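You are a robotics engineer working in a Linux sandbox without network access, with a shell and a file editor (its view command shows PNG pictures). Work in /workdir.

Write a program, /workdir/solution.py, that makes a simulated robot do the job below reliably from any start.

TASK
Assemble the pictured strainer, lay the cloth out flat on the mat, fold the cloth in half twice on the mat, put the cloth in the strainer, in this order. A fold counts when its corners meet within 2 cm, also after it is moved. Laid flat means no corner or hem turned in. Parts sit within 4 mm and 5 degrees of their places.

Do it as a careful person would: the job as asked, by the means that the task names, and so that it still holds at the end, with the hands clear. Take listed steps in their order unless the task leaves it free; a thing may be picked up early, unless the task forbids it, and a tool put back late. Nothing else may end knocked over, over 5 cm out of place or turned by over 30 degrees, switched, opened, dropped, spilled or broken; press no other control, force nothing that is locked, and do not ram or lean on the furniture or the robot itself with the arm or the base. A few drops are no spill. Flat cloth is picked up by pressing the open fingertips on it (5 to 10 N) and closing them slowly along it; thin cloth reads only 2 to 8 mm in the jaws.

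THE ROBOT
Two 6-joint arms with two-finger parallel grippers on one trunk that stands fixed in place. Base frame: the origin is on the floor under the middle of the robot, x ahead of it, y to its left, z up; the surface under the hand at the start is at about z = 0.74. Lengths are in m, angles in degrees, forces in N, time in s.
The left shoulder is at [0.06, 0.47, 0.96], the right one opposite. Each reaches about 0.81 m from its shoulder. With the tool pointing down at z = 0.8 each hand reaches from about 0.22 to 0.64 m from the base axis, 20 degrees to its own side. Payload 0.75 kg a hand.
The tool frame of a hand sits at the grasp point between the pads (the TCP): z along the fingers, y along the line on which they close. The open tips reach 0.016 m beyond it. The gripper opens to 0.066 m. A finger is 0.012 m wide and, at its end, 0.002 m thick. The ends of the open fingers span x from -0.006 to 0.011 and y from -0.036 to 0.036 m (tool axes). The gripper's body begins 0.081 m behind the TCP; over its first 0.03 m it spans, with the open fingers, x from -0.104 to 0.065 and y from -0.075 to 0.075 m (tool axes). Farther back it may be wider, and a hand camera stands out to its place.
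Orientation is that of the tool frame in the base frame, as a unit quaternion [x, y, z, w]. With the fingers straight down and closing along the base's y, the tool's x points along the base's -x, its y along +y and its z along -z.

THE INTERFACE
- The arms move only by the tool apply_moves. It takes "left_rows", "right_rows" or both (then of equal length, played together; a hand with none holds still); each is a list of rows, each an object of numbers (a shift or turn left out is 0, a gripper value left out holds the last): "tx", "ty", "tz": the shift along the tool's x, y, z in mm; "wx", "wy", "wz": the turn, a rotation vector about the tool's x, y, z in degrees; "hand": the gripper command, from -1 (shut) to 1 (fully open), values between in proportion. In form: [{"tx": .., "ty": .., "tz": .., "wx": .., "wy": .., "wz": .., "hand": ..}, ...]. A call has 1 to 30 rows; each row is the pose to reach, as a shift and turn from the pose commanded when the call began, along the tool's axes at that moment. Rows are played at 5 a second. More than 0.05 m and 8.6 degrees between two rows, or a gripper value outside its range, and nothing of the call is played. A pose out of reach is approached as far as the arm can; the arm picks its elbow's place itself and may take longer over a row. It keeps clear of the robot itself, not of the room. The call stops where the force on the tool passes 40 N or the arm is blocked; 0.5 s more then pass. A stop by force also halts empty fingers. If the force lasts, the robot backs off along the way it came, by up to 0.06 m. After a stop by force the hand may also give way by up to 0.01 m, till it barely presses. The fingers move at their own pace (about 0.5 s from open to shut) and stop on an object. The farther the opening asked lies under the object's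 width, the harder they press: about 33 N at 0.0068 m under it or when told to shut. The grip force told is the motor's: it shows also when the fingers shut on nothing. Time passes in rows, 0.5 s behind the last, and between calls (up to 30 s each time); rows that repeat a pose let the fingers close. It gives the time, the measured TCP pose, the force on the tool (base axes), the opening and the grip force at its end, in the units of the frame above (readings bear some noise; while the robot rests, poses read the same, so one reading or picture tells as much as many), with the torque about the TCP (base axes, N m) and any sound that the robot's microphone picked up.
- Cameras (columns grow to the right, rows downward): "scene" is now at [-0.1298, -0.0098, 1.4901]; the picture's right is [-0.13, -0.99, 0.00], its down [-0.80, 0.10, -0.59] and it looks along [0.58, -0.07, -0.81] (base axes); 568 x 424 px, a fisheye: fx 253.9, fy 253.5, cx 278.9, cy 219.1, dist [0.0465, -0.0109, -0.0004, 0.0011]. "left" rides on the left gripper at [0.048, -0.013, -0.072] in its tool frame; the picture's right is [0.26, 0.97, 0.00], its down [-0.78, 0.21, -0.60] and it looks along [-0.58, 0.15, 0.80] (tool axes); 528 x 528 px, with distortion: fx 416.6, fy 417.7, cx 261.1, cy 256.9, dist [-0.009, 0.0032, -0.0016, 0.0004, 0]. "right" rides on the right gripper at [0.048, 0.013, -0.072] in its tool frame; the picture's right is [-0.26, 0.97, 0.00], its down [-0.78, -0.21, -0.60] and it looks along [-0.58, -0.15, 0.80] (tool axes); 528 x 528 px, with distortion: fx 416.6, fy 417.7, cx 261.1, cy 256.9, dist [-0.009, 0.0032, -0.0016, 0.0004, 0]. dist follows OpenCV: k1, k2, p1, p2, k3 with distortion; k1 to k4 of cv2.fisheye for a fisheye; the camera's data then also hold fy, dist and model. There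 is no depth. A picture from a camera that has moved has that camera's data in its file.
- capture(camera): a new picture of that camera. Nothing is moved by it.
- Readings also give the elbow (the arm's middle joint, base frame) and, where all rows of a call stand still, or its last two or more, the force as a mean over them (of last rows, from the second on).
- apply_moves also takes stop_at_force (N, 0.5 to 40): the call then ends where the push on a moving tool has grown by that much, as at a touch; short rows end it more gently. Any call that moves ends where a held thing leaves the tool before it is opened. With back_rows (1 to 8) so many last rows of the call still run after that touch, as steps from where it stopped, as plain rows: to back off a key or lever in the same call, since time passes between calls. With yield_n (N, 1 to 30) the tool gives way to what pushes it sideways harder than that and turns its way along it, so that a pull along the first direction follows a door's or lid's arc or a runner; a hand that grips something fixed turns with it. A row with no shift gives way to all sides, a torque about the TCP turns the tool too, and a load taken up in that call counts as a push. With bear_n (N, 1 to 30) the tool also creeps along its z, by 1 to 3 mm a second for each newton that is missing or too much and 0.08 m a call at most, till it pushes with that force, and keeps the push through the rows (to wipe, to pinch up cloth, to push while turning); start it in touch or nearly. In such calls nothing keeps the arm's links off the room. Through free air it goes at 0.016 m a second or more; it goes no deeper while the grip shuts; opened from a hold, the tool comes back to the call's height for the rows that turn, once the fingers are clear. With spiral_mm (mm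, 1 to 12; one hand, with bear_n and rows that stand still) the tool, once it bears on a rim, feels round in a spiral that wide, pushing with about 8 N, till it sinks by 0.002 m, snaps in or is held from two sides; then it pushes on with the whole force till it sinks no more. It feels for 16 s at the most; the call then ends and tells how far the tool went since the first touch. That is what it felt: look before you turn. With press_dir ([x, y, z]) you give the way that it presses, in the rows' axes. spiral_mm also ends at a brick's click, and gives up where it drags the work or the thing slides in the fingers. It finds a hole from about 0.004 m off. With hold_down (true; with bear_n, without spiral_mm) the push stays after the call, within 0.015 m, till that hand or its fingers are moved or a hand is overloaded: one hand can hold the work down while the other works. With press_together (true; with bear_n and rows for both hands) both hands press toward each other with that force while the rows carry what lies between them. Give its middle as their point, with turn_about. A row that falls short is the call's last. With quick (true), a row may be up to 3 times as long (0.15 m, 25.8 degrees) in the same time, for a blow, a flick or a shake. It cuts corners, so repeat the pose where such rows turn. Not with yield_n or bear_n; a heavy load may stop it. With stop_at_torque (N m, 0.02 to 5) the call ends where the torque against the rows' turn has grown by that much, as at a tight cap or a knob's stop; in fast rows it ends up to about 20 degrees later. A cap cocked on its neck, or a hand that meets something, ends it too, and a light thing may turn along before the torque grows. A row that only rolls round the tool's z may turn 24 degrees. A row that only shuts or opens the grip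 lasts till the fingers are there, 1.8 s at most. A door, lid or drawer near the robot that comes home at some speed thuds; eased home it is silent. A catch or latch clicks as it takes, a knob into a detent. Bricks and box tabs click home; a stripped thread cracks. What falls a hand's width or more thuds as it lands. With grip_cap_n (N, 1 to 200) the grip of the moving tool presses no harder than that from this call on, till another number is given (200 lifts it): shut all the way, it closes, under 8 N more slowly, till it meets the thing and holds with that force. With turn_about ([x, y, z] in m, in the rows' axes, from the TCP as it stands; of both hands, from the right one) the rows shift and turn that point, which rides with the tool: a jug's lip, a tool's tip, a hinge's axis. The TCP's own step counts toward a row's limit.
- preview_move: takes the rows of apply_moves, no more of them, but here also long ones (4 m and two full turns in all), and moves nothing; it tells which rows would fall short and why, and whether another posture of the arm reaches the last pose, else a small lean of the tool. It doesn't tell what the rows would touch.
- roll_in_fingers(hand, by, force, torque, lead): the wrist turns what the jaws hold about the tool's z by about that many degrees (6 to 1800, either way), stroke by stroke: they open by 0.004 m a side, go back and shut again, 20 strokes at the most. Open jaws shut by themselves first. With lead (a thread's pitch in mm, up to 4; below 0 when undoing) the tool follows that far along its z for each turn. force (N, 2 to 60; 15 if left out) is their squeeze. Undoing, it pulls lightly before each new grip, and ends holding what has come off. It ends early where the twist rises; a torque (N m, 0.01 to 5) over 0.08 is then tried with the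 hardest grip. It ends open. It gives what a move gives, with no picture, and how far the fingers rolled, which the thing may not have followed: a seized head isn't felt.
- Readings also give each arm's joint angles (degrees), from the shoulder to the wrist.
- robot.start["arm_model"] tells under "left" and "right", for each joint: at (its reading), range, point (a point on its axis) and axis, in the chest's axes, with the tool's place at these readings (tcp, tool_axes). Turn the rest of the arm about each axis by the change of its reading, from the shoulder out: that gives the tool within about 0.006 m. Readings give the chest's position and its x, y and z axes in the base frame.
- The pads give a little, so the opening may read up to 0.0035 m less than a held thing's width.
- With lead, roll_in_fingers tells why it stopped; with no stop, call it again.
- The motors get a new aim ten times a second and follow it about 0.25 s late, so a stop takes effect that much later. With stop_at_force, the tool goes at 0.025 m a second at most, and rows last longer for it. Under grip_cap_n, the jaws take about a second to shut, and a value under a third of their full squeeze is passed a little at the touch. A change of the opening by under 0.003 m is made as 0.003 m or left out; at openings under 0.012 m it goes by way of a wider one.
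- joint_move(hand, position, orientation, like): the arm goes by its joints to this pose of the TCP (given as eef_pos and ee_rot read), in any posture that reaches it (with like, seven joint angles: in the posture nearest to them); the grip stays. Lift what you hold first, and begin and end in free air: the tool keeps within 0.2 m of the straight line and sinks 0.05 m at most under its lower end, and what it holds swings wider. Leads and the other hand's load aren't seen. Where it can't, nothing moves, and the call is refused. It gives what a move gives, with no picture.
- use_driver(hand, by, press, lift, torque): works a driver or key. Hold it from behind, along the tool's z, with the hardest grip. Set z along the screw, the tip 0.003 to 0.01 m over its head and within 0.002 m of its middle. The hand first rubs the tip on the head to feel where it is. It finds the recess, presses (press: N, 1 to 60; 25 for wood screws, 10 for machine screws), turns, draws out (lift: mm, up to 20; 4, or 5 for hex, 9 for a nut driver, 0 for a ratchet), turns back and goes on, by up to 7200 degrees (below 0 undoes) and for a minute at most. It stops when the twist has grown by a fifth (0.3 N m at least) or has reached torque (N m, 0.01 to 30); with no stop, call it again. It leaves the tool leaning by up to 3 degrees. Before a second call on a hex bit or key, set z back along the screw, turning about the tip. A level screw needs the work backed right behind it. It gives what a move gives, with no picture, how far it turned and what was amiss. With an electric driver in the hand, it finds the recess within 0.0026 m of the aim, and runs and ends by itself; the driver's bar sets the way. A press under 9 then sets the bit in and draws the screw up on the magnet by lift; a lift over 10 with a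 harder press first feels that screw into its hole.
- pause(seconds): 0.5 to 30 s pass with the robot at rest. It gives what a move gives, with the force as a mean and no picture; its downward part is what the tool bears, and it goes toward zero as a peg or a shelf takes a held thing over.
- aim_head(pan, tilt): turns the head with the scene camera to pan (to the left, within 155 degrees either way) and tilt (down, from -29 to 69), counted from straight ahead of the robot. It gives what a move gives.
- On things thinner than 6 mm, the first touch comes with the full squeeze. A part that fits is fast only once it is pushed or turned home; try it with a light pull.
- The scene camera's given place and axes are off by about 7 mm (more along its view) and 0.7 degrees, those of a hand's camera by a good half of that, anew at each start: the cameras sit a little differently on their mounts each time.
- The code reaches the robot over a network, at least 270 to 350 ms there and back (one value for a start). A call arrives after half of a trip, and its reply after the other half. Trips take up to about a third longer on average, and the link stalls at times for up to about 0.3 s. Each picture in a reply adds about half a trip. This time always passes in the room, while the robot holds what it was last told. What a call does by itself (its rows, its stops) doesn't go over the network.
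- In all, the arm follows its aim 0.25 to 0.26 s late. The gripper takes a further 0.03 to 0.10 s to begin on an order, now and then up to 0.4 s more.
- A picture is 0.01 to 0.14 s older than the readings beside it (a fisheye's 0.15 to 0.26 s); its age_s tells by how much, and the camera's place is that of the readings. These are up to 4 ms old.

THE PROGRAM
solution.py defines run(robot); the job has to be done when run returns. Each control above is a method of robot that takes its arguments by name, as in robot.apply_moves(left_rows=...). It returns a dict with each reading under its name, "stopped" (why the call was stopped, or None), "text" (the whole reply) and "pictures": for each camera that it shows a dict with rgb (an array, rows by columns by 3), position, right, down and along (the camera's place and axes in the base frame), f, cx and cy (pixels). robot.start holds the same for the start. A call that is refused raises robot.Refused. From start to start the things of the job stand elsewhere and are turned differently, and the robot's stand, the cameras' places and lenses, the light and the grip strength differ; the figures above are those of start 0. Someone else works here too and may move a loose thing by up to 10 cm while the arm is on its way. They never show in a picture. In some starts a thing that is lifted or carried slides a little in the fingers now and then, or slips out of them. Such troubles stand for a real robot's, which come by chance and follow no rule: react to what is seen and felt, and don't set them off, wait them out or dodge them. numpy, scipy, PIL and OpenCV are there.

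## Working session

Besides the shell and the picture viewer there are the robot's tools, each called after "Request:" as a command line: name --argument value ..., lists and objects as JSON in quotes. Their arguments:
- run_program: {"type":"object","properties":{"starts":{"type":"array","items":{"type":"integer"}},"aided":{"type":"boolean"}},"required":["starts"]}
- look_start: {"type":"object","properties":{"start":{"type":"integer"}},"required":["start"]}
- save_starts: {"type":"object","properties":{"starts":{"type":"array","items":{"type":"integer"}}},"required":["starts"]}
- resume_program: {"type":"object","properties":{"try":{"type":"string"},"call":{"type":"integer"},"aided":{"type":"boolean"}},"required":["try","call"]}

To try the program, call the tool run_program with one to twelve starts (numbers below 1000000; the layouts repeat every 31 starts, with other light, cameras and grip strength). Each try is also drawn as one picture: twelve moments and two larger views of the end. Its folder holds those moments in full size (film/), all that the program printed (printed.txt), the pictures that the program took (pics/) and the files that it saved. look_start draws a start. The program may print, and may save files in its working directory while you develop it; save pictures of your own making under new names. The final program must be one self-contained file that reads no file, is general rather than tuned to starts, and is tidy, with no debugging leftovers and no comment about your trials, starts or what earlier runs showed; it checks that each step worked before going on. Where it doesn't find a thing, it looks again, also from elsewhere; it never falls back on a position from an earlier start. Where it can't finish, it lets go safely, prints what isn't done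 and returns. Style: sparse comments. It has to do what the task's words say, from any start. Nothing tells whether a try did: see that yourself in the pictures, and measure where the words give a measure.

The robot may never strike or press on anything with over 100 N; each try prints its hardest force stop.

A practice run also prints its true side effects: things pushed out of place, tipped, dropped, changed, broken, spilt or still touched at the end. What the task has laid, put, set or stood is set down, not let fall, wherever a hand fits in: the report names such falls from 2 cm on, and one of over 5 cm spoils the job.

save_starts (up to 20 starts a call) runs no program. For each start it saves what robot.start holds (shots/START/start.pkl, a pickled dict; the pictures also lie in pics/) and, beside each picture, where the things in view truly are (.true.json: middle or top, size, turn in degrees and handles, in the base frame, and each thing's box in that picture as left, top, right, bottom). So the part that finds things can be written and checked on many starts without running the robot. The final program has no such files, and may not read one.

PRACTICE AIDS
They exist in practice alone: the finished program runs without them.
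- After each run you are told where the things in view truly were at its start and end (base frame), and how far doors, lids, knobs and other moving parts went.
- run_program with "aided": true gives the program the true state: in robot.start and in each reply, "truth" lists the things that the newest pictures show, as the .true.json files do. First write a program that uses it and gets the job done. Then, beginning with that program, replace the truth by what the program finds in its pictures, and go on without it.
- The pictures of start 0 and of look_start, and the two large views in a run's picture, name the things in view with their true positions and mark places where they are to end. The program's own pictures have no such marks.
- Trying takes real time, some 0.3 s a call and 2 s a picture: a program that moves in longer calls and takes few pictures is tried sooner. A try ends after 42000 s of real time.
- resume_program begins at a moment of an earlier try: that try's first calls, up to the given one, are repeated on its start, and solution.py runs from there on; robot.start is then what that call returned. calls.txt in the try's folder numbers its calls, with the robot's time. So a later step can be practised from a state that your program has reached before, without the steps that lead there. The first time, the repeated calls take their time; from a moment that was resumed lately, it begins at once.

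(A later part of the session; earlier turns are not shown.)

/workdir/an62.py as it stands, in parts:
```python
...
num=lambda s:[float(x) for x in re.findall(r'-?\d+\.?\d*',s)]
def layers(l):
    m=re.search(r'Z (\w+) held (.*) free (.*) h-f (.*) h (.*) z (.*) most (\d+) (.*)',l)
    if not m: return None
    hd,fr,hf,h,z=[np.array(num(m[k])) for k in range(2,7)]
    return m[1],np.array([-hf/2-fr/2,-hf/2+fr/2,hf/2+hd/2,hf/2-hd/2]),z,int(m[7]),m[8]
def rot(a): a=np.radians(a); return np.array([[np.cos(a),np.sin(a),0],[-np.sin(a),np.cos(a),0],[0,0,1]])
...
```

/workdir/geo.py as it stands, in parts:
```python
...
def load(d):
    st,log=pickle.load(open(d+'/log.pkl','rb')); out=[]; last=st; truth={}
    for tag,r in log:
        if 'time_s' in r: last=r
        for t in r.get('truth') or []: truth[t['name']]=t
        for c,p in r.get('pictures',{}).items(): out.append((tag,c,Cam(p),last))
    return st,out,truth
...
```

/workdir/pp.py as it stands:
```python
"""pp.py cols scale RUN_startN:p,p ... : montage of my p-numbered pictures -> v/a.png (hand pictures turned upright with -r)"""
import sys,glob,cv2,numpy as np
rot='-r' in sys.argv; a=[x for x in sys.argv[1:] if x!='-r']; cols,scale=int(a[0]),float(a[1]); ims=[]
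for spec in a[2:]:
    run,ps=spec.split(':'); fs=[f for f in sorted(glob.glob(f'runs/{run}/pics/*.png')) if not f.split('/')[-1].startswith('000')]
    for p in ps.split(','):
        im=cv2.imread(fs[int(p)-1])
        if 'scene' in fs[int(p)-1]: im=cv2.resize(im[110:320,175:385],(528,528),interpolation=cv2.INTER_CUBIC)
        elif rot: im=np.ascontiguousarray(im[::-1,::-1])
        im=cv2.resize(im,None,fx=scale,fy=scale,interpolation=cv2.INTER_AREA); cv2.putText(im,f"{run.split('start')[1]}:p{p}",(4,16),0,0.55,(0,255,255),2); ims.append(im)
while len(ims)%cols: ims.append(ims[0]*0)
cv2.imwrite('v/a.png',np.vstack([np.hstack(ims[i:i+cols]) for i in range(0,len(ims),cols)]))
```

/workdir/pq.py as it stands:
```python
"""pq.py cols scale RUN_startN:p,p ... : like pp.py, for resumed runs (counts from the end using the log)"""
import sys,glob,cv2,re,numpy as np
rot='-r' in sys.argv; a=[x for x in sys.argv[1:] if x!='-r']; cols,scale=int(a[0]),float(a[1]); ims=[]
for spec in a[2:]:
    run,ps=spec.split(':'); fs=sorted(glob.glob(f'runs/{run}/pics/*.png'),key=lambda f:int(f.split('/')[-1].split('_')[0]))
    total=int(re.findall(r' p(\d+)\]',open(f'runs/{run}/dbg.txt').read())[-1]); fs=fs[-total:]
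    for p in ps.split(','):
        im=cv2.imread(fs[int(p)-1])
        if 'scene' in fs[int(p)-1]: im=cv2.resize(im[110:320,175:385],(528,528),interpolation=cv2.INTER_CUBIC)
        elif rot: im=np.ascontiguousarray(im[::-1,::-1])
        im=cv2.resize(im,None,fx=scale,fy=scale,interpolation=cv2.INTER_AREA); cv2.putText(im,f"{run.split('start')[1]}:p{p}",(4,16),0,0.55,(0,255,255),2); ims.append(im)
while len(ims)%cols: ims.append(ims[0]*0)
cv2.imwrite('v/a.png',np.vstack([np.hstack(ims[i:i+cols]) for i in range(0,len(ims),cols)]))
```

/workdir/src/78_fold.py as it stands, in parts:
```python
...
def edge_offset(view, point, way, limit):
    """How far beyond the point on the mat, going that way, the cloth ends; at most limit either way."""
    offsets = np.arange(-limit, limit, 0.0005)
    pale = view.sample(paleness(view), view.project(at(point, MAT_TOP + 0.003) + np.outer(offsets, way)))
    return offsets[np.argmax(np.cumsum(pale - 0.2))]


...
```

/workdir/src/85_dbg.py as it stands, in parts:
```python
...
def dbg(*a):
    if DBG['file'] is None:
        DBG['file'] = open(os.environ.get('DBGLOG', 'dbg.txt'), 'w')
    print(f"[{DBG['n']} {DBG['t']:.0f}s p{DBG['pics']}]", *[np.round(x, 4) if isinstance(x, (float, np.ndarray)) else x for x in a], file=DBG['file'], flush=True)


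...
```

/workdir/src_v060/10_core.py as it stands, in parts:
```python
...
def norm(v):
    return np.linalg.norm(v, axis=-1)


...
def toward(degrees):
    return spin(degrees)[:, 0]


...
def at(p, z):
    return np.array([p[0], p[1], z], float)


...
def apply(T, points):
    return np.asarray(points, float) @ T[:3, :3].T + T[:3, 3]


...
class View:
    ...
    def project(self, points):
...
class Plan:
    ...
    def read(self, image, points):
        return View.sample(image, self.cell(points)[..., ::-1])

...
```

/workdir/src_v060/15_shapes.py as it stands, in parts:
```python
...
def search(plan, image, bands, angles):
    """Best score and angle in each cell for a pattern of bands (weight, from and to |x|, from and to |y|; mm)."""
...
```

View /workdir/v/a.png

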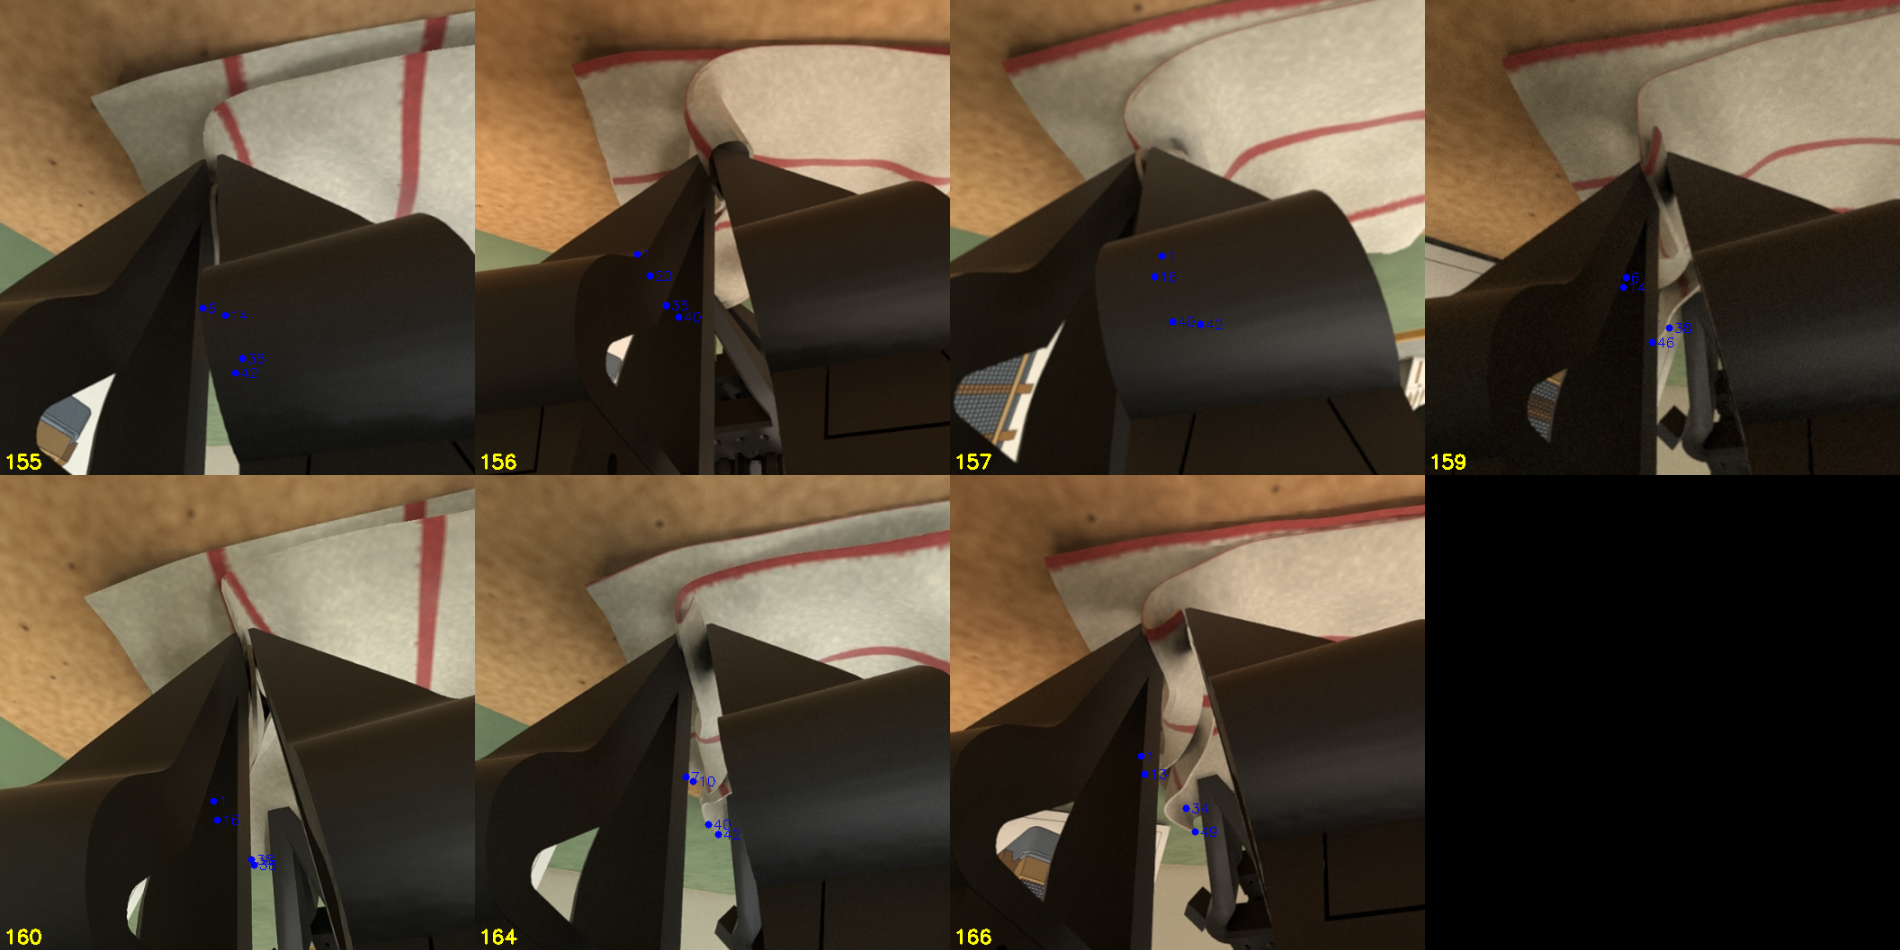

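```bash
cd /workdir && cat > an73.py <<'E'
"""pairs after fold 1 and before fold 2, in strip axes (along, out), with the outline"""
import sys,glob,numpy as np,re
from an62 import layers,rot,num
np.set_printoptions(suppress=True,precision=0,linewidth=220,formatter={'float':lambda x:'%3.0f'%x})
rows=[]
for run in sys.argv[1:]:
  for d in sorted(glob.glob(f'runs/{run}_start*'),key=lambda s:int(s.split('start')[1])):
    try: L=open(d+'/dbg.txt').read().split('\n')
    except: continue
    idx=[i for i,l in enumerate(L) if 'Z lifted' in l]
    if not idx: continue
    seen=[i for i in range(idx[0],len(L)) if 'Z seen' in L[i]]
    f2=[i for i in range(idx[0],len(L)) if 'STEP fold_again' in L[i]]
    pat=[i for i in range(idx[0],len(L)) if 'STEP pat' in L[i]]
    if not seen: continue
    out=[]
    for i in [seen[0]]+([max(k for k in seen if k<f2[0])] if f2 else []):
        c=layers(L[i])[1]; a=(c[0]+c[1]-c[2]-c[3]); R=rot(np.degrees(np.arctan2(a[1],a[0])))
        f=[l for l in L[i:i+3] if 'folded? 1' in l]
        v=num(f[0].split('folded? 1')[1]) if f else [0]*6
        out+=['| free',(R@(c[1]-c[0])),'held',(R@(c[2]-c[3])),np.array(v[1:5]),'%2.0f'%(v[5]*1000)]
    print(d[5:].replace('_start',':').ljust(8),*out)
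E
python3 an73.py 057 058 059 060 061
```

```text
058:62   | free [-13  -5  18] held [  2   1   2] [275 139 285 139]  4 | free [-13  -5  18] held [  1   1   2] [137 282 137 278]  6
058:63   | free [ -1   2   7] held [  3 -12  17] [277 140 278 140]  5 | free [ -1   2   7] held [  3 -14  17] [135 280 137 283]  3
058:64   | free [-13  -4  13] held [  2   2   5] [277 133 276 136]  8 | free [-12  -4  13] held [  1   1   6] [137 282 136 279]  3
058:65   | free [ -7  -8  15] held [  1   5   3] [278 139 274 136]  4 | free [ -7  -8  15] held [ -0   4   3] [138 282 136 275]  5
058:66   | free [  6 -32  17] held [ -5  14   2] [273 136 286 139]  8 | free [  4 -29  15] held [ -5  13   2] [138 275 135 283]  9
058:67   | free [  0  -7  17] held [  4   3   6] [274 138 287 138]  6 | free [ -1  -7  17] held [  4   1   6] [134 279 136 281]  6
058:69   | free [ -1  -2  11] held [  4  -8  17] [277 140 282 137]  4
058:71   | free [ -6  -0   8] held [  1   5   8] [278 143 283 134]  7 | free [ -6   1   6] held [ -1   4   8] [136 280 139 281]  5
058:73   | free [  0   1   5] held [  6  -4   5] [276 136 275 140]  9 | free [ -0   1   4] held [  5  -4   5] [135 283 135 280] 10
058:75   | free [  0   0   8] held [  2  -9   9] [278 137 278 137]  3 | free [  0   0   8] held [  1  -9   9] [134 281 136 281]  4
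059:93   | free [  2  -2   0] held [  6   6  -2] [275 142 281 136]  4 | free [  2  -2   1] held [  7   6  -2] [138 284 138 282]  4
059:94   | free [ -8  -5  19] held [-12 -16  12] [273 140 290 130]  8 | free [ -9  -5  18] held [-12 -12   8] [130 278 137 283] 10
059:95   | free [  2  -3  11] held [  9  -8  15] [276 136 276 137]  4 | free [  1  -5  11] held [  9  -9  14] [134 283 132 281]  4
059:99   | free [  1  -3  11] held [  2 -12   8] [277 141 286 142]  6 | free [  1  -4  11] held [  1 -12   7] [134 281 139 283]  6
059:100  | free [  2  -5   7] held [  1  -2  10] [277 139 279 137]  7 | free [  2  -5   7] held [  1  -2  10] [137 278 133 282]  5
059:101  | free [  2  -4  10] held [  0  -3  11] [278 138 274 142]  5 | free [  0  -4  10] held [  0  -3  10] [138 284 136 278]  4
059:103  | free [ -1  -1   2] held [  1  -9   6] [272 140 285 135]  6 | free [ -1  -1   2] held [  0  -9   7] [134 285 137 281]  3
059:105  | free [  3   3   2] held [  6  -7  15] [277 136 276 139]  5 | free [  2   2   3] held [  6  -7  16] [135 280 137 283]  7
059:107  | free [ -3  -7  11] held [  2  -4   7] [278 138 277 140]  7 | free [ -3  -6  12] held [  0  -4   5] [138 278 138 278]  4
059:108  | free [ -1   0  10] held [  2  -4  12] [277 142 281 137]  4 | free [ -1  -0  10] held [  2  -5  12] [138 283 138 282]  4
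060:124  | free [  4  -1   5] held [  5  -1  17] [276 142 291 139]  4 | free [  3  -2   6] held [  3  -2  16] [137 279 136 283]  4
060:125  | free [  2  -3  12] held [  3  -2   9] [274 138 288 139]  5 | free [  3  -3  11] held [  3  -2   8] [134 278 134 280]  5
060:126  | free [ -1  -5  13] held [  7   8   1] [279 136 281 135]  7 | free [ -1  -6  13] held [  7   7   1] [133 282 129 279]  5
060:127  | free [  2  -0   5] held [  3 -18   5] [278 142 277 138]  5 | free [  2   0   6] held [  3 -17   5] [135 281 138 278]  5
060:128  | free [  5   4   2] held [ 10  -6  13] [273 133 286 138]  4 | free [  4   3   3] held [  8  -7  13] [129 281 132 281]  5
060:129  | free [ -5 -10  12] held [ -1  -3  10] [275 143 278 140]  6 | free [ -5  -9  11] held [ -1  -3  10] [136 282 137 276]  5
060:130  | free [ -8  -1  12] held [-15   7  14] [275 134 282 135]  7 | free [ -9   1  12] held [-15   6  15] [134 282 134 277]  6
060:132  | free [ -5  -2   3] held [ -0   1   4] [277 139 275 143]  4 | free [ -5  -1   3] held [ -1  -0   3] [136 281 138 276]  2
060:133  | free [  0   0  10] held [ 10   2   4] [279 138 273 138]  4 | free [  0   0  10] held [ 10   1   4] [136 280 134 280]  6
060:136  | free [-19  -6  10] held [-17 -33   1] [278 139 286 137]  5 | free [-21  -4   9] held [-18 -30   1] [137 271 138 299] 17
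061:155  | free [-14  -5   8] held [ -2  -1   3] [273 137 286 141]  4 | free [-15  -5   8] held [ -2  -1   4] [135 281 136 279]  4
061:156  | free [ -9 -16  19] held [ -3   1   3] [272 134 282 138]  7 | free [ -9 -16  19] held [ -4   0   2] [134 272 129 281]  6
061:157  | free [  2 -10  16] held [ 11   3   4] [277 135 279 137]  7 | free [  3 -11  16] held [ 10   2   5] [133 281 131 280]  8
061:158  | free [ -0  -5  13] held [ -0  -4   7] [276 152 281 131] 16
061:159  | free [  1  -5   8] held [  4   3   2] [277 137 277 139]  5 | free [  0  -5   8] held [  3   3   2] [133 276 137 279]  5
061:160  | free [ -5 -10  15] held [ -5   1   5] [277 140 281 142]  9 | free [ -5  -9  15] held [ -6  -0   6] [136 281 137 279]  4
061:164  | free [ -4  -1   3] held [ -3   2   0] [275 142 281 134] 10 | free [ -4   0   2] held [ -3   1   0] [135 278 136 278]  4
061:166  | free [ -0  -2  11] held [  3  -9  13] [277 136 277 135]  4 | free [ -1  -1  12] held [  3  -9  13] [133 280 131 279]  6
```

```bash
cd /workdir && for r in 058_start62 058_start64 058_start66 060_start127 060_start136 061_start155 061_start156 061_start157 061_start159 061_start160 061_start166; do echo $r; grep -E "FLAT|Z lifted" runs/$r/dbg.txt | head -2 | sed 's/, /,/g' | cut -c16-160; done
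```

```text
058_start62
FLAT open 0.98 top 0.759 [[332,-146,9],[304,128,1],[580,147,1],[589,-114,15]] sides [275 277 261 259]
Z lifted held [1,-2,-5] free [28,7,1] h-f [-3,266,-5] h [226,146] z [43,44,36,41] most 271 [2.2,2.2]
058_start64
FLAT open 0.96 top 0.759 [[574,116,9],[301,101,1],[318,-175,5],[585,-151,10]] sides [273 276 268 267]
Z lifted held [11,0,-1] free [22,9,3] h-f [-4,270,2] h [236,121] z [35,38,38,39] most 275 [2.2,1.9]
058_start66
FLAT open 1.0 top 0.761 [[308,-156,14],[561,-154,17],[578,118,1],[308,113,10]] sides [253 273 270 269]
Z lifted held [25,3,-2] free [39,0,39] h-f [-13,265,-8] h [227,111] z [30,69,40,42] most 268 [1.9,2.2]
060_start127
FLAT open 0.99 top 0.758 [[311,156,2],[307,-119,1],[581,-125,11],[569,148,14]] sides [275 274 273 258]
Z lifted held [21,-5,17] free [14,-3,1] h-f [4,272,9] h [240,146] z [34,35,52,35] most 276 [2.2,1.9]
060_start136
FLAT open 0.99 top 0.758 [[320,-176,4],[300,98,13],[568,125,5],[585,-150,14]] sides [275 270 276 266]
Z lifted held [5,19,33] free [8,19,3] h-f [-24,273,9] h [221,124] z [43,46,70,37] most 293 [2.5,1.9]
061_start155
FLAT open 0.98 top 0.754 [[566,167,7],[560,-99,9],[295,-110,1],[296,167,1]] sides [265 265 277 270]
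Z lifted held [21,0,2] free [16,13,9] h-f [-1,271,0] h [238,146] z [35,44,41,39] most 278 [2.3,2.3]
061_start156
FLAT open 0.99 top 0.763 [[291,-148,7],[546,-155,19],[580,113,1],[305,127,1]] sides [255 271 275 275]
Z lifted held [1,0,-5] free [24,11,22] h-f [-7,268,-11] h [229,117] z [36,58,34,39] most 273 [1.8,1.9]
061_start157
FLAT open 0.98 top 0.758 [[299,123,1],[571,120,6],[572,-146,14],[306,-151,1]] sides [272 266 266 274]
Z lifted held [6,-10,1] free [13,-2,10] h-f [-7,268,-9] h [235,113] z [40,50,37,36] most 274 [2.2,1.9]
061_start159
FLAT open 1.0 top 0.756 [[295,116,1],[571,109,1],[560,-164,12],[289,-161,1]] sides [276 273 271 278]
Z lifted held [1,-4,-2] free [8,1,5] h-f [-9,274,-3] h [230,119] z [35,40,34,36] most 276 [1.9,2.3]
061_start160
FLAT open 0.99 top 0.757 [[576,153,6],[572,-122,12],[306,-132,5],[302,144,4]] sides [275 266 276 274]
Z lifted held [3,5,-4] free [14,5,6] h-f [-6,274,-7] h [233,146] z [35,41,29,33] most 279 [2.0,2.0]
061_start166
FLAT open 1.0 top 0.758 [[302,121,1],[566,113,14],[567,-160,10],[293,-156,1]] sides [264 273 274 277]
Z lifted held [11,-4,5] free [25,-2,6] h-f [7,273,6] h [237,117] z [33,39,44,39] most 276 [2.0,2.4]
```

```bash
cd /workdir && for s in 155 156 157 160; do grep -E "FLAT|Z seen" runs/061_start$s/dbg.txt | head -2 | cut -c1-22; done
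```

```text
[433 864s p78] FLAT op
[452 906s p81] Z seen 
[440 888s p77] FLAT op
[457 929s p80] Z seen 
[320 614s p62] FLAT op
[338 661s p65] Z seen 
[377 722s p69] FLAT op
[396 762s p72] Z seen 
```

```bash
cd /workdir && python3 pq.py 4 0.9 061_start156:76,77 061_start157:61,62 061_start155:77,78 061_start160:68,69
```

```text
(no output)
```

View /workdir/v/a.png

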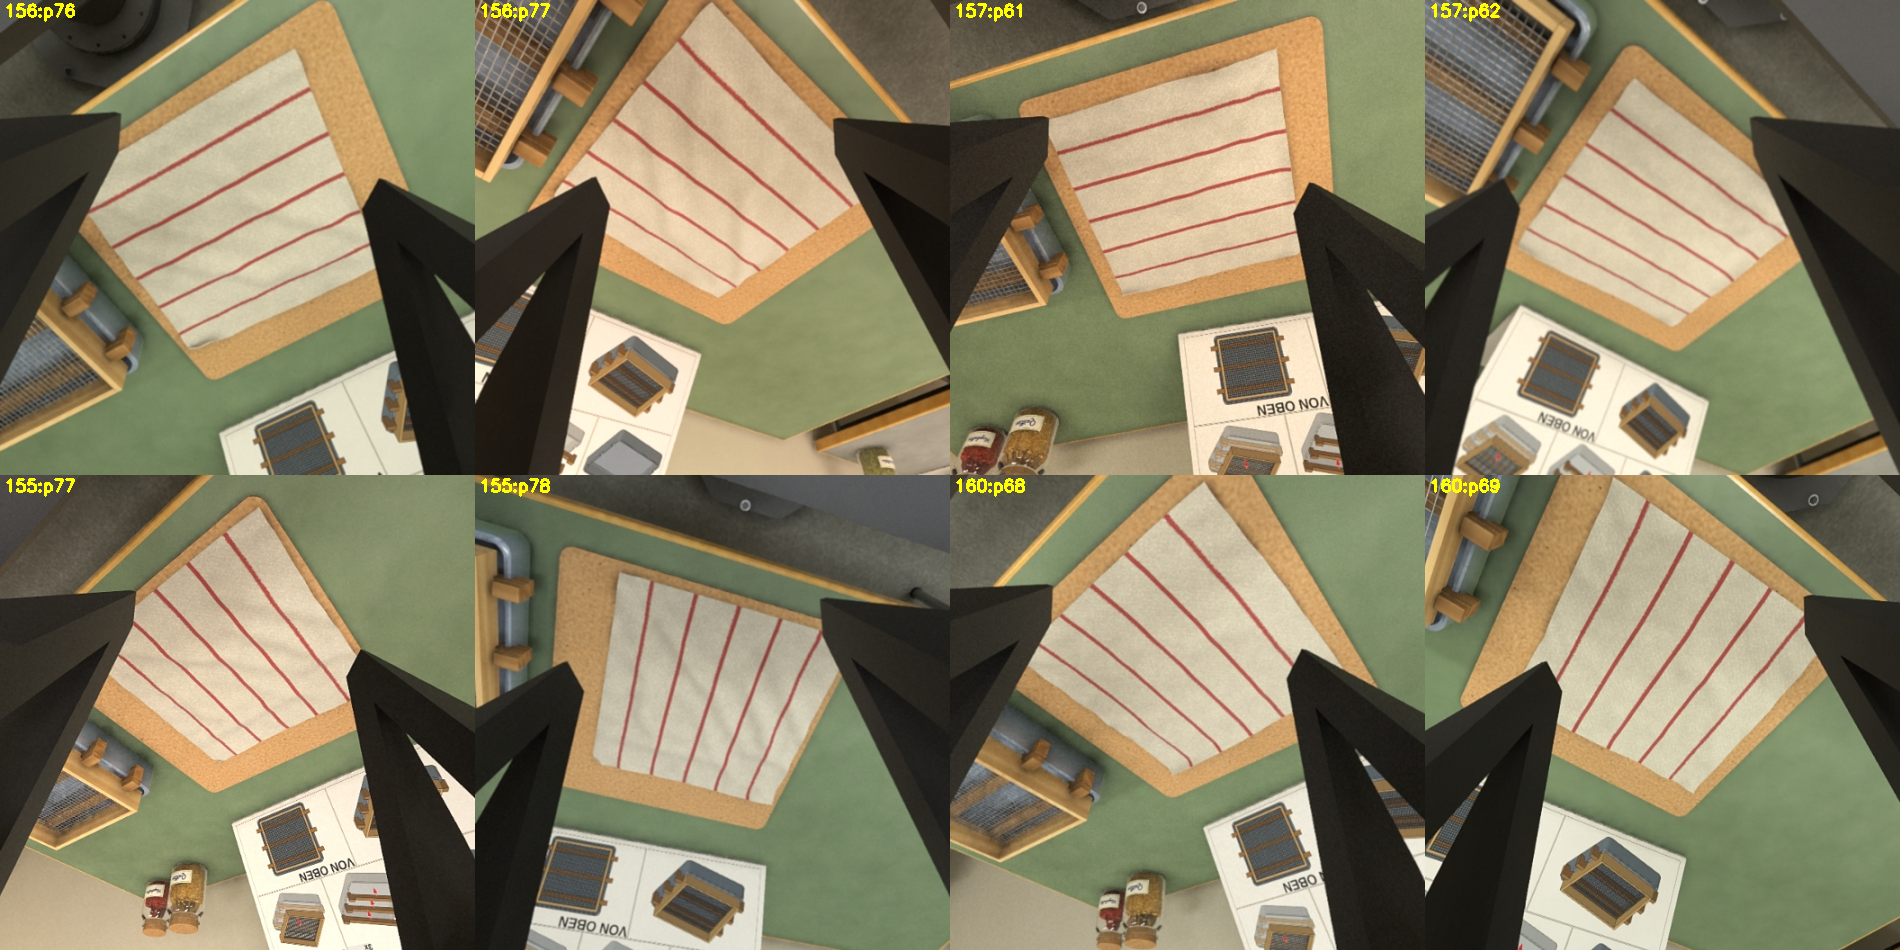

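```bash
cd /workdir && cat > an74.py <<'E'
"""far corners before and after the pressing: height and shortfall from the ideal square on the near corners"""
import sys,glob,numpy as np,re
from an62 import num
np.set_printoptions(suppress=True,precision=0,linewidth=220,formatter={'float':lambda x:'%3.0f'%x})
for run in sys.argv[1:]:
  for d in sorted(glob.glob(f'runs/{run}_start*'),key=lambda s:int(s.split('start')[1])):
    try: L=open(d+'/dbg.txt').read().split('\n')
    except: continue
    idx=[i for i,l in enumerate(L) if '] FLAT' in l]
    if not idx: continue
    i0=max(k for k in range(idx[0]) if '] STATE' in L[k]); out=[]
    pin=[l for l in L[:i0] if '] pinched' in l]
    n=len([l for l in L[:i0] if '] STATE' in l])
    for l in [L[i0]]+[l for l in L[i0:idx[0]] if 'SQUARED' in l][:1]+[L[idx[0]]]:
        c=np.array(num(l.split('top')[1])[1:13]).reshape(4,3); m=c.mean(0)
        c=np.array(sorted(c,key=lambda p:(np.degrees(np.arctan2(*(p-m)[1::-1]))-90)%360))
        s=np.linalg.norm(c[:,:2]-np.roll(c,-1,0)[:,:2],axis=1)
        out+=['| z',c[:,2],s-275]
    print(d[5:].replace('_start',':').ljust(8),n,len(pin),*out,re.findall(r"', (0\.\d+)",pin[-1]),pin[-1][-8:])
E
python3 an74.py 058 059 060 061
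```

```text
058:62   4 7 | z [  1  10  16   3] [ -1 -22 -17  -1] | z [  1   9  15   1] [  0 -16 -14   2] | z [  1   9  15   1] [  0 -16 -14   2] ['0.0026', '0.0026'] [32, 32]
058:63   3 7 | z [  2   1  12  15] [  0  -5  -1 -19] | z [  1   1   6  16] [  2   2   1 -12] | z [  1   1   6  16] [  2   2   1 -12] ['0.002', '0.002'] [32, 32]
058:64   4 9 | z [  1   6  16  16] [  1 -23  -2 -13] | z [  1   4  16   9] [  1 -14  -2  -4] | z [  1   5  10   9] [  2  -7  -8  -2] ['0.0022', '0.0022'] [32, 32]
058:65   3 5 | z [  3   5  14   2] [ -9 -13  -7  -2] | z [  2   4  13   2] [ -1  -9  -7  -1] | z [  2   4  13   2] [ -1  -9  -7  -1] ['0.0081', '0.0021'] [32, 32]
058:66   2 7 | z [ 10  14  20   1] [-13 -36  -9 -11] | z [  9  14  20   1] [-12 -31  -7 -10] | z [ 10  14  17   1] [ -6 -22  -2  -5] ['0.0016', '0.0022'] [32, 32]
058:67   3 8 | z [ 10   8  16  13] [ -5 -10  -9  -5] | z [  5   8  14   4] [  0  -5  -2   1] | z [  5   8  14   4] [  1  -4  -1   2] ['0.0022', '0.0022'] [32, 32]
058:69   2 6 | z [  2   5  14  16] [  2  -7  -5 -17] | z [  1   5  10  16] [  2  -2   0  -9] | z [  1   5  10  16] [  2  -2   0  -9] ['0.0023', '0.0021'] [32, 32]
058:71   3 5 | z [  5   1  20  11] [  1 -11  -8  -5] | z [  5   1  11   7] [  1  -4  -3  -2] | z [  5   1  11   7] [  1  -4  -3  -2] ['0.0065', '0.0022'] [32, 32]
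058:73   4 13 | z [  1   1   9  16] [  2  -6 -18 -29] | z [  1   1   4  18] [  2   0  -4 -12] | z [  1   1   4  18] [  2   0  -4 -12] ['0.0024', '0.0018'] [32, 32]
058:75   2 5 | z [  2   1  15  14] [ -2  -7  -5 -16] | z [  1   1   9  14] [  0  -1  -2  -8] | z [  2   1   8  14] [  1  -1  -1  -7] ['0.0021', '0.0021'] [32, 32]
059:93   2 4 | z [  8   1   3   1] [ -7  -8  -9  -7] | z [  4   1   2   1] [ -1  -1  -4  -2] | z [  4   1   2   1] [ -2  -1  -2   0] ['0.0019', '0.0022'] [32, 32]
059:94   4 13 | z [  1  11  16  16] [-12 -29  -3 -20] | z [  1  12  12  15] [ -5 -12  -1  -9] | z [  1  12  12  15] [ -5 -12  -1  -9] ['0.0022', '0.0022'] [32, 32]
059:95   2 5 | z [  2   1  14  15] [  3 -15  -7 -15] | z [  2   1  12  15] [  3  -6  -6 -13] | z [  2   1  12  15] [  3  -6  -6 -13] ['0.002', '0.002'] [32, 32]
059:99   2 6 | z [  1   6  15  16] [ -2 -11   0 -17] | z [  1   4  11  16] [  2  -1   1 -12] | z [  1   4  11  16] [  2  -1   1 -12] ['0.0021', '0.0022'] [32, 32]
059:100  7 14 | z [  1   2  15  15] [  1 -21  -6 -12] | z [  1   1  15  12] [  1 -14  -1  -6] | z [  1   1  15  12] [  1 -14  -1  -6] ['0.0022', '0.0058'] [40, 40]
059:101  3 7 | z [  5   1  13  12] [ -2  -7  -5 -10] | z [  5   1  10  10] [  0  -3  -4  -6] | z [  5   1  10  10] [  0  -3  -4  -6] ['0.0018', '0.0022'] [32, 32]
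059:103  2 5 | z [  2   1   9  15] [ -2  -4  -4 -19] | z [  3   2   5  15] [ -2  -1  -2 -13] | z [  3   2   5  15] [ -2  -1  -2 -13] ['0.0021', '0.0021'] [32, 32]
059:105  3 4 | z [  7   1   3  14] [  0   0  -4 -12] | z [  6   1   2  12] [  1   0  -3  -5] | z [  6   1   2  12] [  1   0  -3  -5] ['0.0021', '0.0018'] [32, 32]
059:107  4 7 | z [  1   2  12  16] [  1 -13 -12 -18] | z [  1   2  12  13] [  2  -9  -6  -5] | z [  1   2  12  13] [  2  -9  -6  -5] ['0.0062', '0.0065'] [40, 40]
059:108  2 6 | z [  5   1  15  14] [ -1  -9  -3  -8] | z [  2   1  10  11] [  1   0   1  -2] | z [  2   1  10  11] [  1   0   1  -2] ['0.0022', '0.0022'] [32, 32]
060:124  2 5 | z [  1   1   9  21] [ -5  -8  -7 -24] | z [  1   1   5  19] [ -3  -6  -5 -10] | z [  1   1   5  16] [ -2  -2  -1  -5] ['0.0027', '0.0023'] [32, 32]
060:125  2 5 | z [  1   3  14  15] [ -3  -9  -5 -13] | z [  1   5   9  11] [  2   0  -1  -4] | z [  1   5   9  11] [  2   0  -1  -4] ['0.0023', '0.0023'] [32, 32]
060:126  2 6 | z [  5   4  15   1] [  1 -13 -10  -3] | z [  3   4  11   1] [  2  -4  -6   1] | z [  3   4  11   1] [  2  -4  -6   1] ['0.0021', '0.0021'] [32, 32]
060:127  6 16 | z [  3   1  16  13] [  0  -6  -3 -21] | z [  2   1  11  14] [  0  -1  -2 -17] | z [  2   1  11  14] [  0  -1  -2 -17] ['0.0022', '0.0022'] [32, 32]
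060:128  2 6 | z [  1   1   5  14] [  1  -1  -6 -15] | z [  1   1   4  14] [  3   2  -4 -12] | z [  1   1   4  14] [  3   2  -4 -12] ['0.0023', '0.0015'] [32, 32]
060:129  4 9 | z [  5   1  16  15] [  0 -14  -5 -11] | z [  4   1  12  12] [  1  -6  -2  -5] | z [  4   1  12  12] [  1  -6  -2  -5] ['0.0022', '0.0022'] [32, 32]
060:130  5 16 | z [  1   7  13  14] [-20 -14  -8 -31] | z [  1   5  10  14] [-15  -8  -6 -24] | z [  1   5  10  14] [-15  -8  -6 -24] ['0.0023', '0.0023'] [32, 32]
060:132  3 8 | z [  1   4   1  12] [  1   1  -5  -4] | z [  1   4   1   7] [  2   2  -4  -1] | z [  1   4   1   7] [  2   2  -4  -1] ['0.0022', '0.0018'] [32, 32]
060:133  2 6 | z [  5  10  12   1] [  1  -7 -14  -4] | z [  4   9   7   1] [  2  -2  -7  -1] | z [  4   9   7   1] [  2  -2  -7  -1] ['0.0019', '0.0022'] [32, 32]
060:136  3 11 | z [ 13   5  16  10] [ -1 -18  -4  -9] | z [ 13   4  14   5] [ -0  -9   1  -6] | z [ 13   4  14   5] [ -0  -9   1  -6] ['0.0021', '0.0021'] [32, 32]
061:155  4 12 | z [  1   1  10  13] [  2 -19 -17 -12] | z [  1   1   8   7] [  3 -11 -12  -5] | z [  1   1   9   7] [  2 -10  -9  -5] ['0.0015', '0.0065'] [32, 32]
061:156  5 11 | z [  1  10  18   1] [ -0 -26  -7  -2] | z [  1  10  18   1] [ -2 -28  -6  -3] | z [  1   7  19   1] [  0 -20  -5   0] ['0.0016', '0.0022'] [32, 32]
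061:157  2 5 | z [  1   1  14   8] [ -2 -10  -9  -4] | z [  1   1  14   6] [ -1  -9  -9  -3] | z [  1   1  14   6] [ -1  -9  -9  -3] ['0.0019', '0.0022'] [32, 32]
061:158  6 18 | z [  2   7  18  11] [  1 -20  -4  -9] | z [  1   4  12  10] [  1  -5  -4  -7] | z [  1   4  12  10] [  1  -5  -4  -7] ['0.0022', '0.0019'] [32, 32]
061:159  2 5 | z [  1   1  14   1] [  1 -14  -8  -3] | z [  1   1  12   1] [  2  -5  -5   1] | z [  1   1  12   1] [  2  -4  -2   1] ['0.0019', '0.0023'] [32, 32]
061:160  3 5 | z [  4   6  14  10] [  0 -16  -3  -6] | z [  4   5  12   6] [  1  -9   0  -1] | z [  4   5  12   6] [  1  -9   0  -1] ['0.0053', '0.0022'] [32, 32]
061:164  3 7 | z [ 12   3   6   1] [ -5  -7  -6  -3] | z [ 15   2   1   1] [ -4  -3  -2  -3] | z [ 15   2   1   1] [ -4  -3  -2  -3] ['0.0022', '0.0022'] [32, 32]
061:166  2 4 | z [  1   1  15  15] [  0 -10  -6 -17] | z [  1   1  10  14] [  2  -1  -2 -11] | z [  1   1  10  14] [  2  -1  -2 -11] ['0.0024', '0.0024'] [32, 32]
```

```bash
cd /workdir && cp -r src src_v061 && cat > an75.py <<'E'
"""the lower half's open edge as the left camera finds it at the hover"""
import sys,re,glob,numpy as np,pickle,sv
from an62 import num
m=sv.m
np.set_printoptions(suppress=True,precision=0,linewidth=220)
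for d in sorted(glob.glob(f'runs/{sys.argv[1]}_start*'),key=lambda s:int(s.split('start')[1])):
    L=open(d+'/dbg.txt').read().split('\n'); A=[l for l in L if '] aim' in l]
    if not A: continue
    p=int(re.search(r' p(\d+)\]',A[-1])[1])-int(sys.argv[2])
    mat,get,S=sv.load(d[5:]); v=get(p)
    i=[i for i,l in enumerate(L) if '] turnover' in l][-1]; last=np.array(num(L[i].split('[')[-1]))
    H=num([l for l in L[:i] if '] pulled [' in l][-1].split('pulled')[1])[-1]; along=m.toward(H); out=m.toward(H+90)
    start,calls,notes=pickle.load(open(d+'/log.pkl','rb')); N={k['index']:k for t,n,k in notes if t=='view'}
    c=m.apply(mat,np.array(N[p]['cloth'][0]['own_corners'])-pickle.load(open(d+'/cal.pkl','rb'))[2]); c=c[np.argsort(c[:,2])]
    print(d[5:],'eye',(v.eye-m.at(last,m.MAT_TOP))@np.c_[along,out,m.UP]*1000,'true',((c[:2]-last)@out*1000),[ (a,round(18+1000*m.edge_offset(v,last+along*a/1000+out*0.018,out,0.015),1)) for a in (-10,0,10,20)], v.project(m.at(last+out*0.003,m.MAT_TOP+.003)+np.outer([0,.03],out)).tolist().__repr__()[:0], np.round(v.project(m.at(last+out*0.003+along*.005,m.MAT_TOP+.003)+np.outer([0,.03],out))).tolist())
E
python3 an75.py 061 1; grep -A8 "Z released" runs/061_start159/dbg.txt | grep -E "Z (seen|pat)" | tail -3 | cut -c1-120;  tail -8 runs/061_start159/dbg.txt | grep "Z " | cut -c1-120
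```

```text
061_start155 eye [12. 93. 79.] true [15. 10.] [(-10, np.float64(20.5)), (0, np.float64(19.0)), (10, np.float64(18.5)), (20, np.float64(17.0))]  [[203.0, 109.0], [111.0, 71.0]]
061_start156 eye [16. 81. 73.] true [24.  8.] [(-10, np.float64(27.5)), (0, np.float64(27.0)), (10, np.float64(26.0)), (20, np.float64(25.0))]  [[192.0, 119.0], [79.0, 89.0]]
061_start157 eye [19. 78. 74.] true [15.  5.] [(-10, np.float64(17.0)), (0, np.float64(16.5)), (10, np.float64(16.5)), (20, np.float64(16.5))]  [[177.0, 114.0], [57.0, 80.0]]
061_start159 eye [27. 81. 77.] true [16. 10.] [(-10, np.float64(23.0)), (0, np.float64(22.0)), (10, np.float64(20.5)), (20, np.float64(17.0))]  [[184.0, 105.0], [68.0, 90.0]]
061_start160 eye [14. 79. 73.] true [21. 12.] [(-10, np.float64(22.5)), (0, np.float64(22.5)), (10, np.float64(21.5)), (20, np.float64(16.5))]  [[190.0, 94.0], [72.0, 52.0]]
061_start164 eye [15. 71. 71.] true [15. 16.] [(-10, np.float64(18.5)), (0, np.float64(15.0)), (10, np.float64(12.5)), (20, np.float64(11.5))]  [[173.0, 93.0], [33.0, 49.0]]
061_start166 eye [19. 77. 73.] true [18. 16.] [(-10, np.float64(27.5)), (0, np.float64(25.0)), (10, np.float64(23.5)), (20, np.float64(18.0))]  [[182.0, 96.0], [57.0, 65.0]]
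[440 816s p82] Z seen held [-5, 12, -2] free [0, -1, 2] h-f [-4, 4, 4] h [310, 82] z [5, 7, 9, 11] most 13 [66.1, 66.1]
[497 930s p88] Z seen held [2, -8, 1] free [-1, 0, 2] h-f [2, 1, 4] h [42, -393] z [63, 65, 68, 67] most 8 [65.7, 65.7]
[502 942s p88] Z patted held [3, -8, -1] free [-1, -1, 1] h-f [2, 0, 2] h [44, -393] z [58, 59, 60, 61] most 8 [65.7, 0.
[502 942s p88] Z patted held [3, -8, -1] free [-1, -1, 1] h-f [2, 0, 2] h [44, -393] z [58, 59, 60, 61] most 8 [65.7, 0.
[508 951s p90] Z seen held [3, -7, 0] free [-1, 0, 3] h-f [2, 0, 2] h [53, -387] z [62, 65, 66, 66] most 7 [65.7, 66.1]
```

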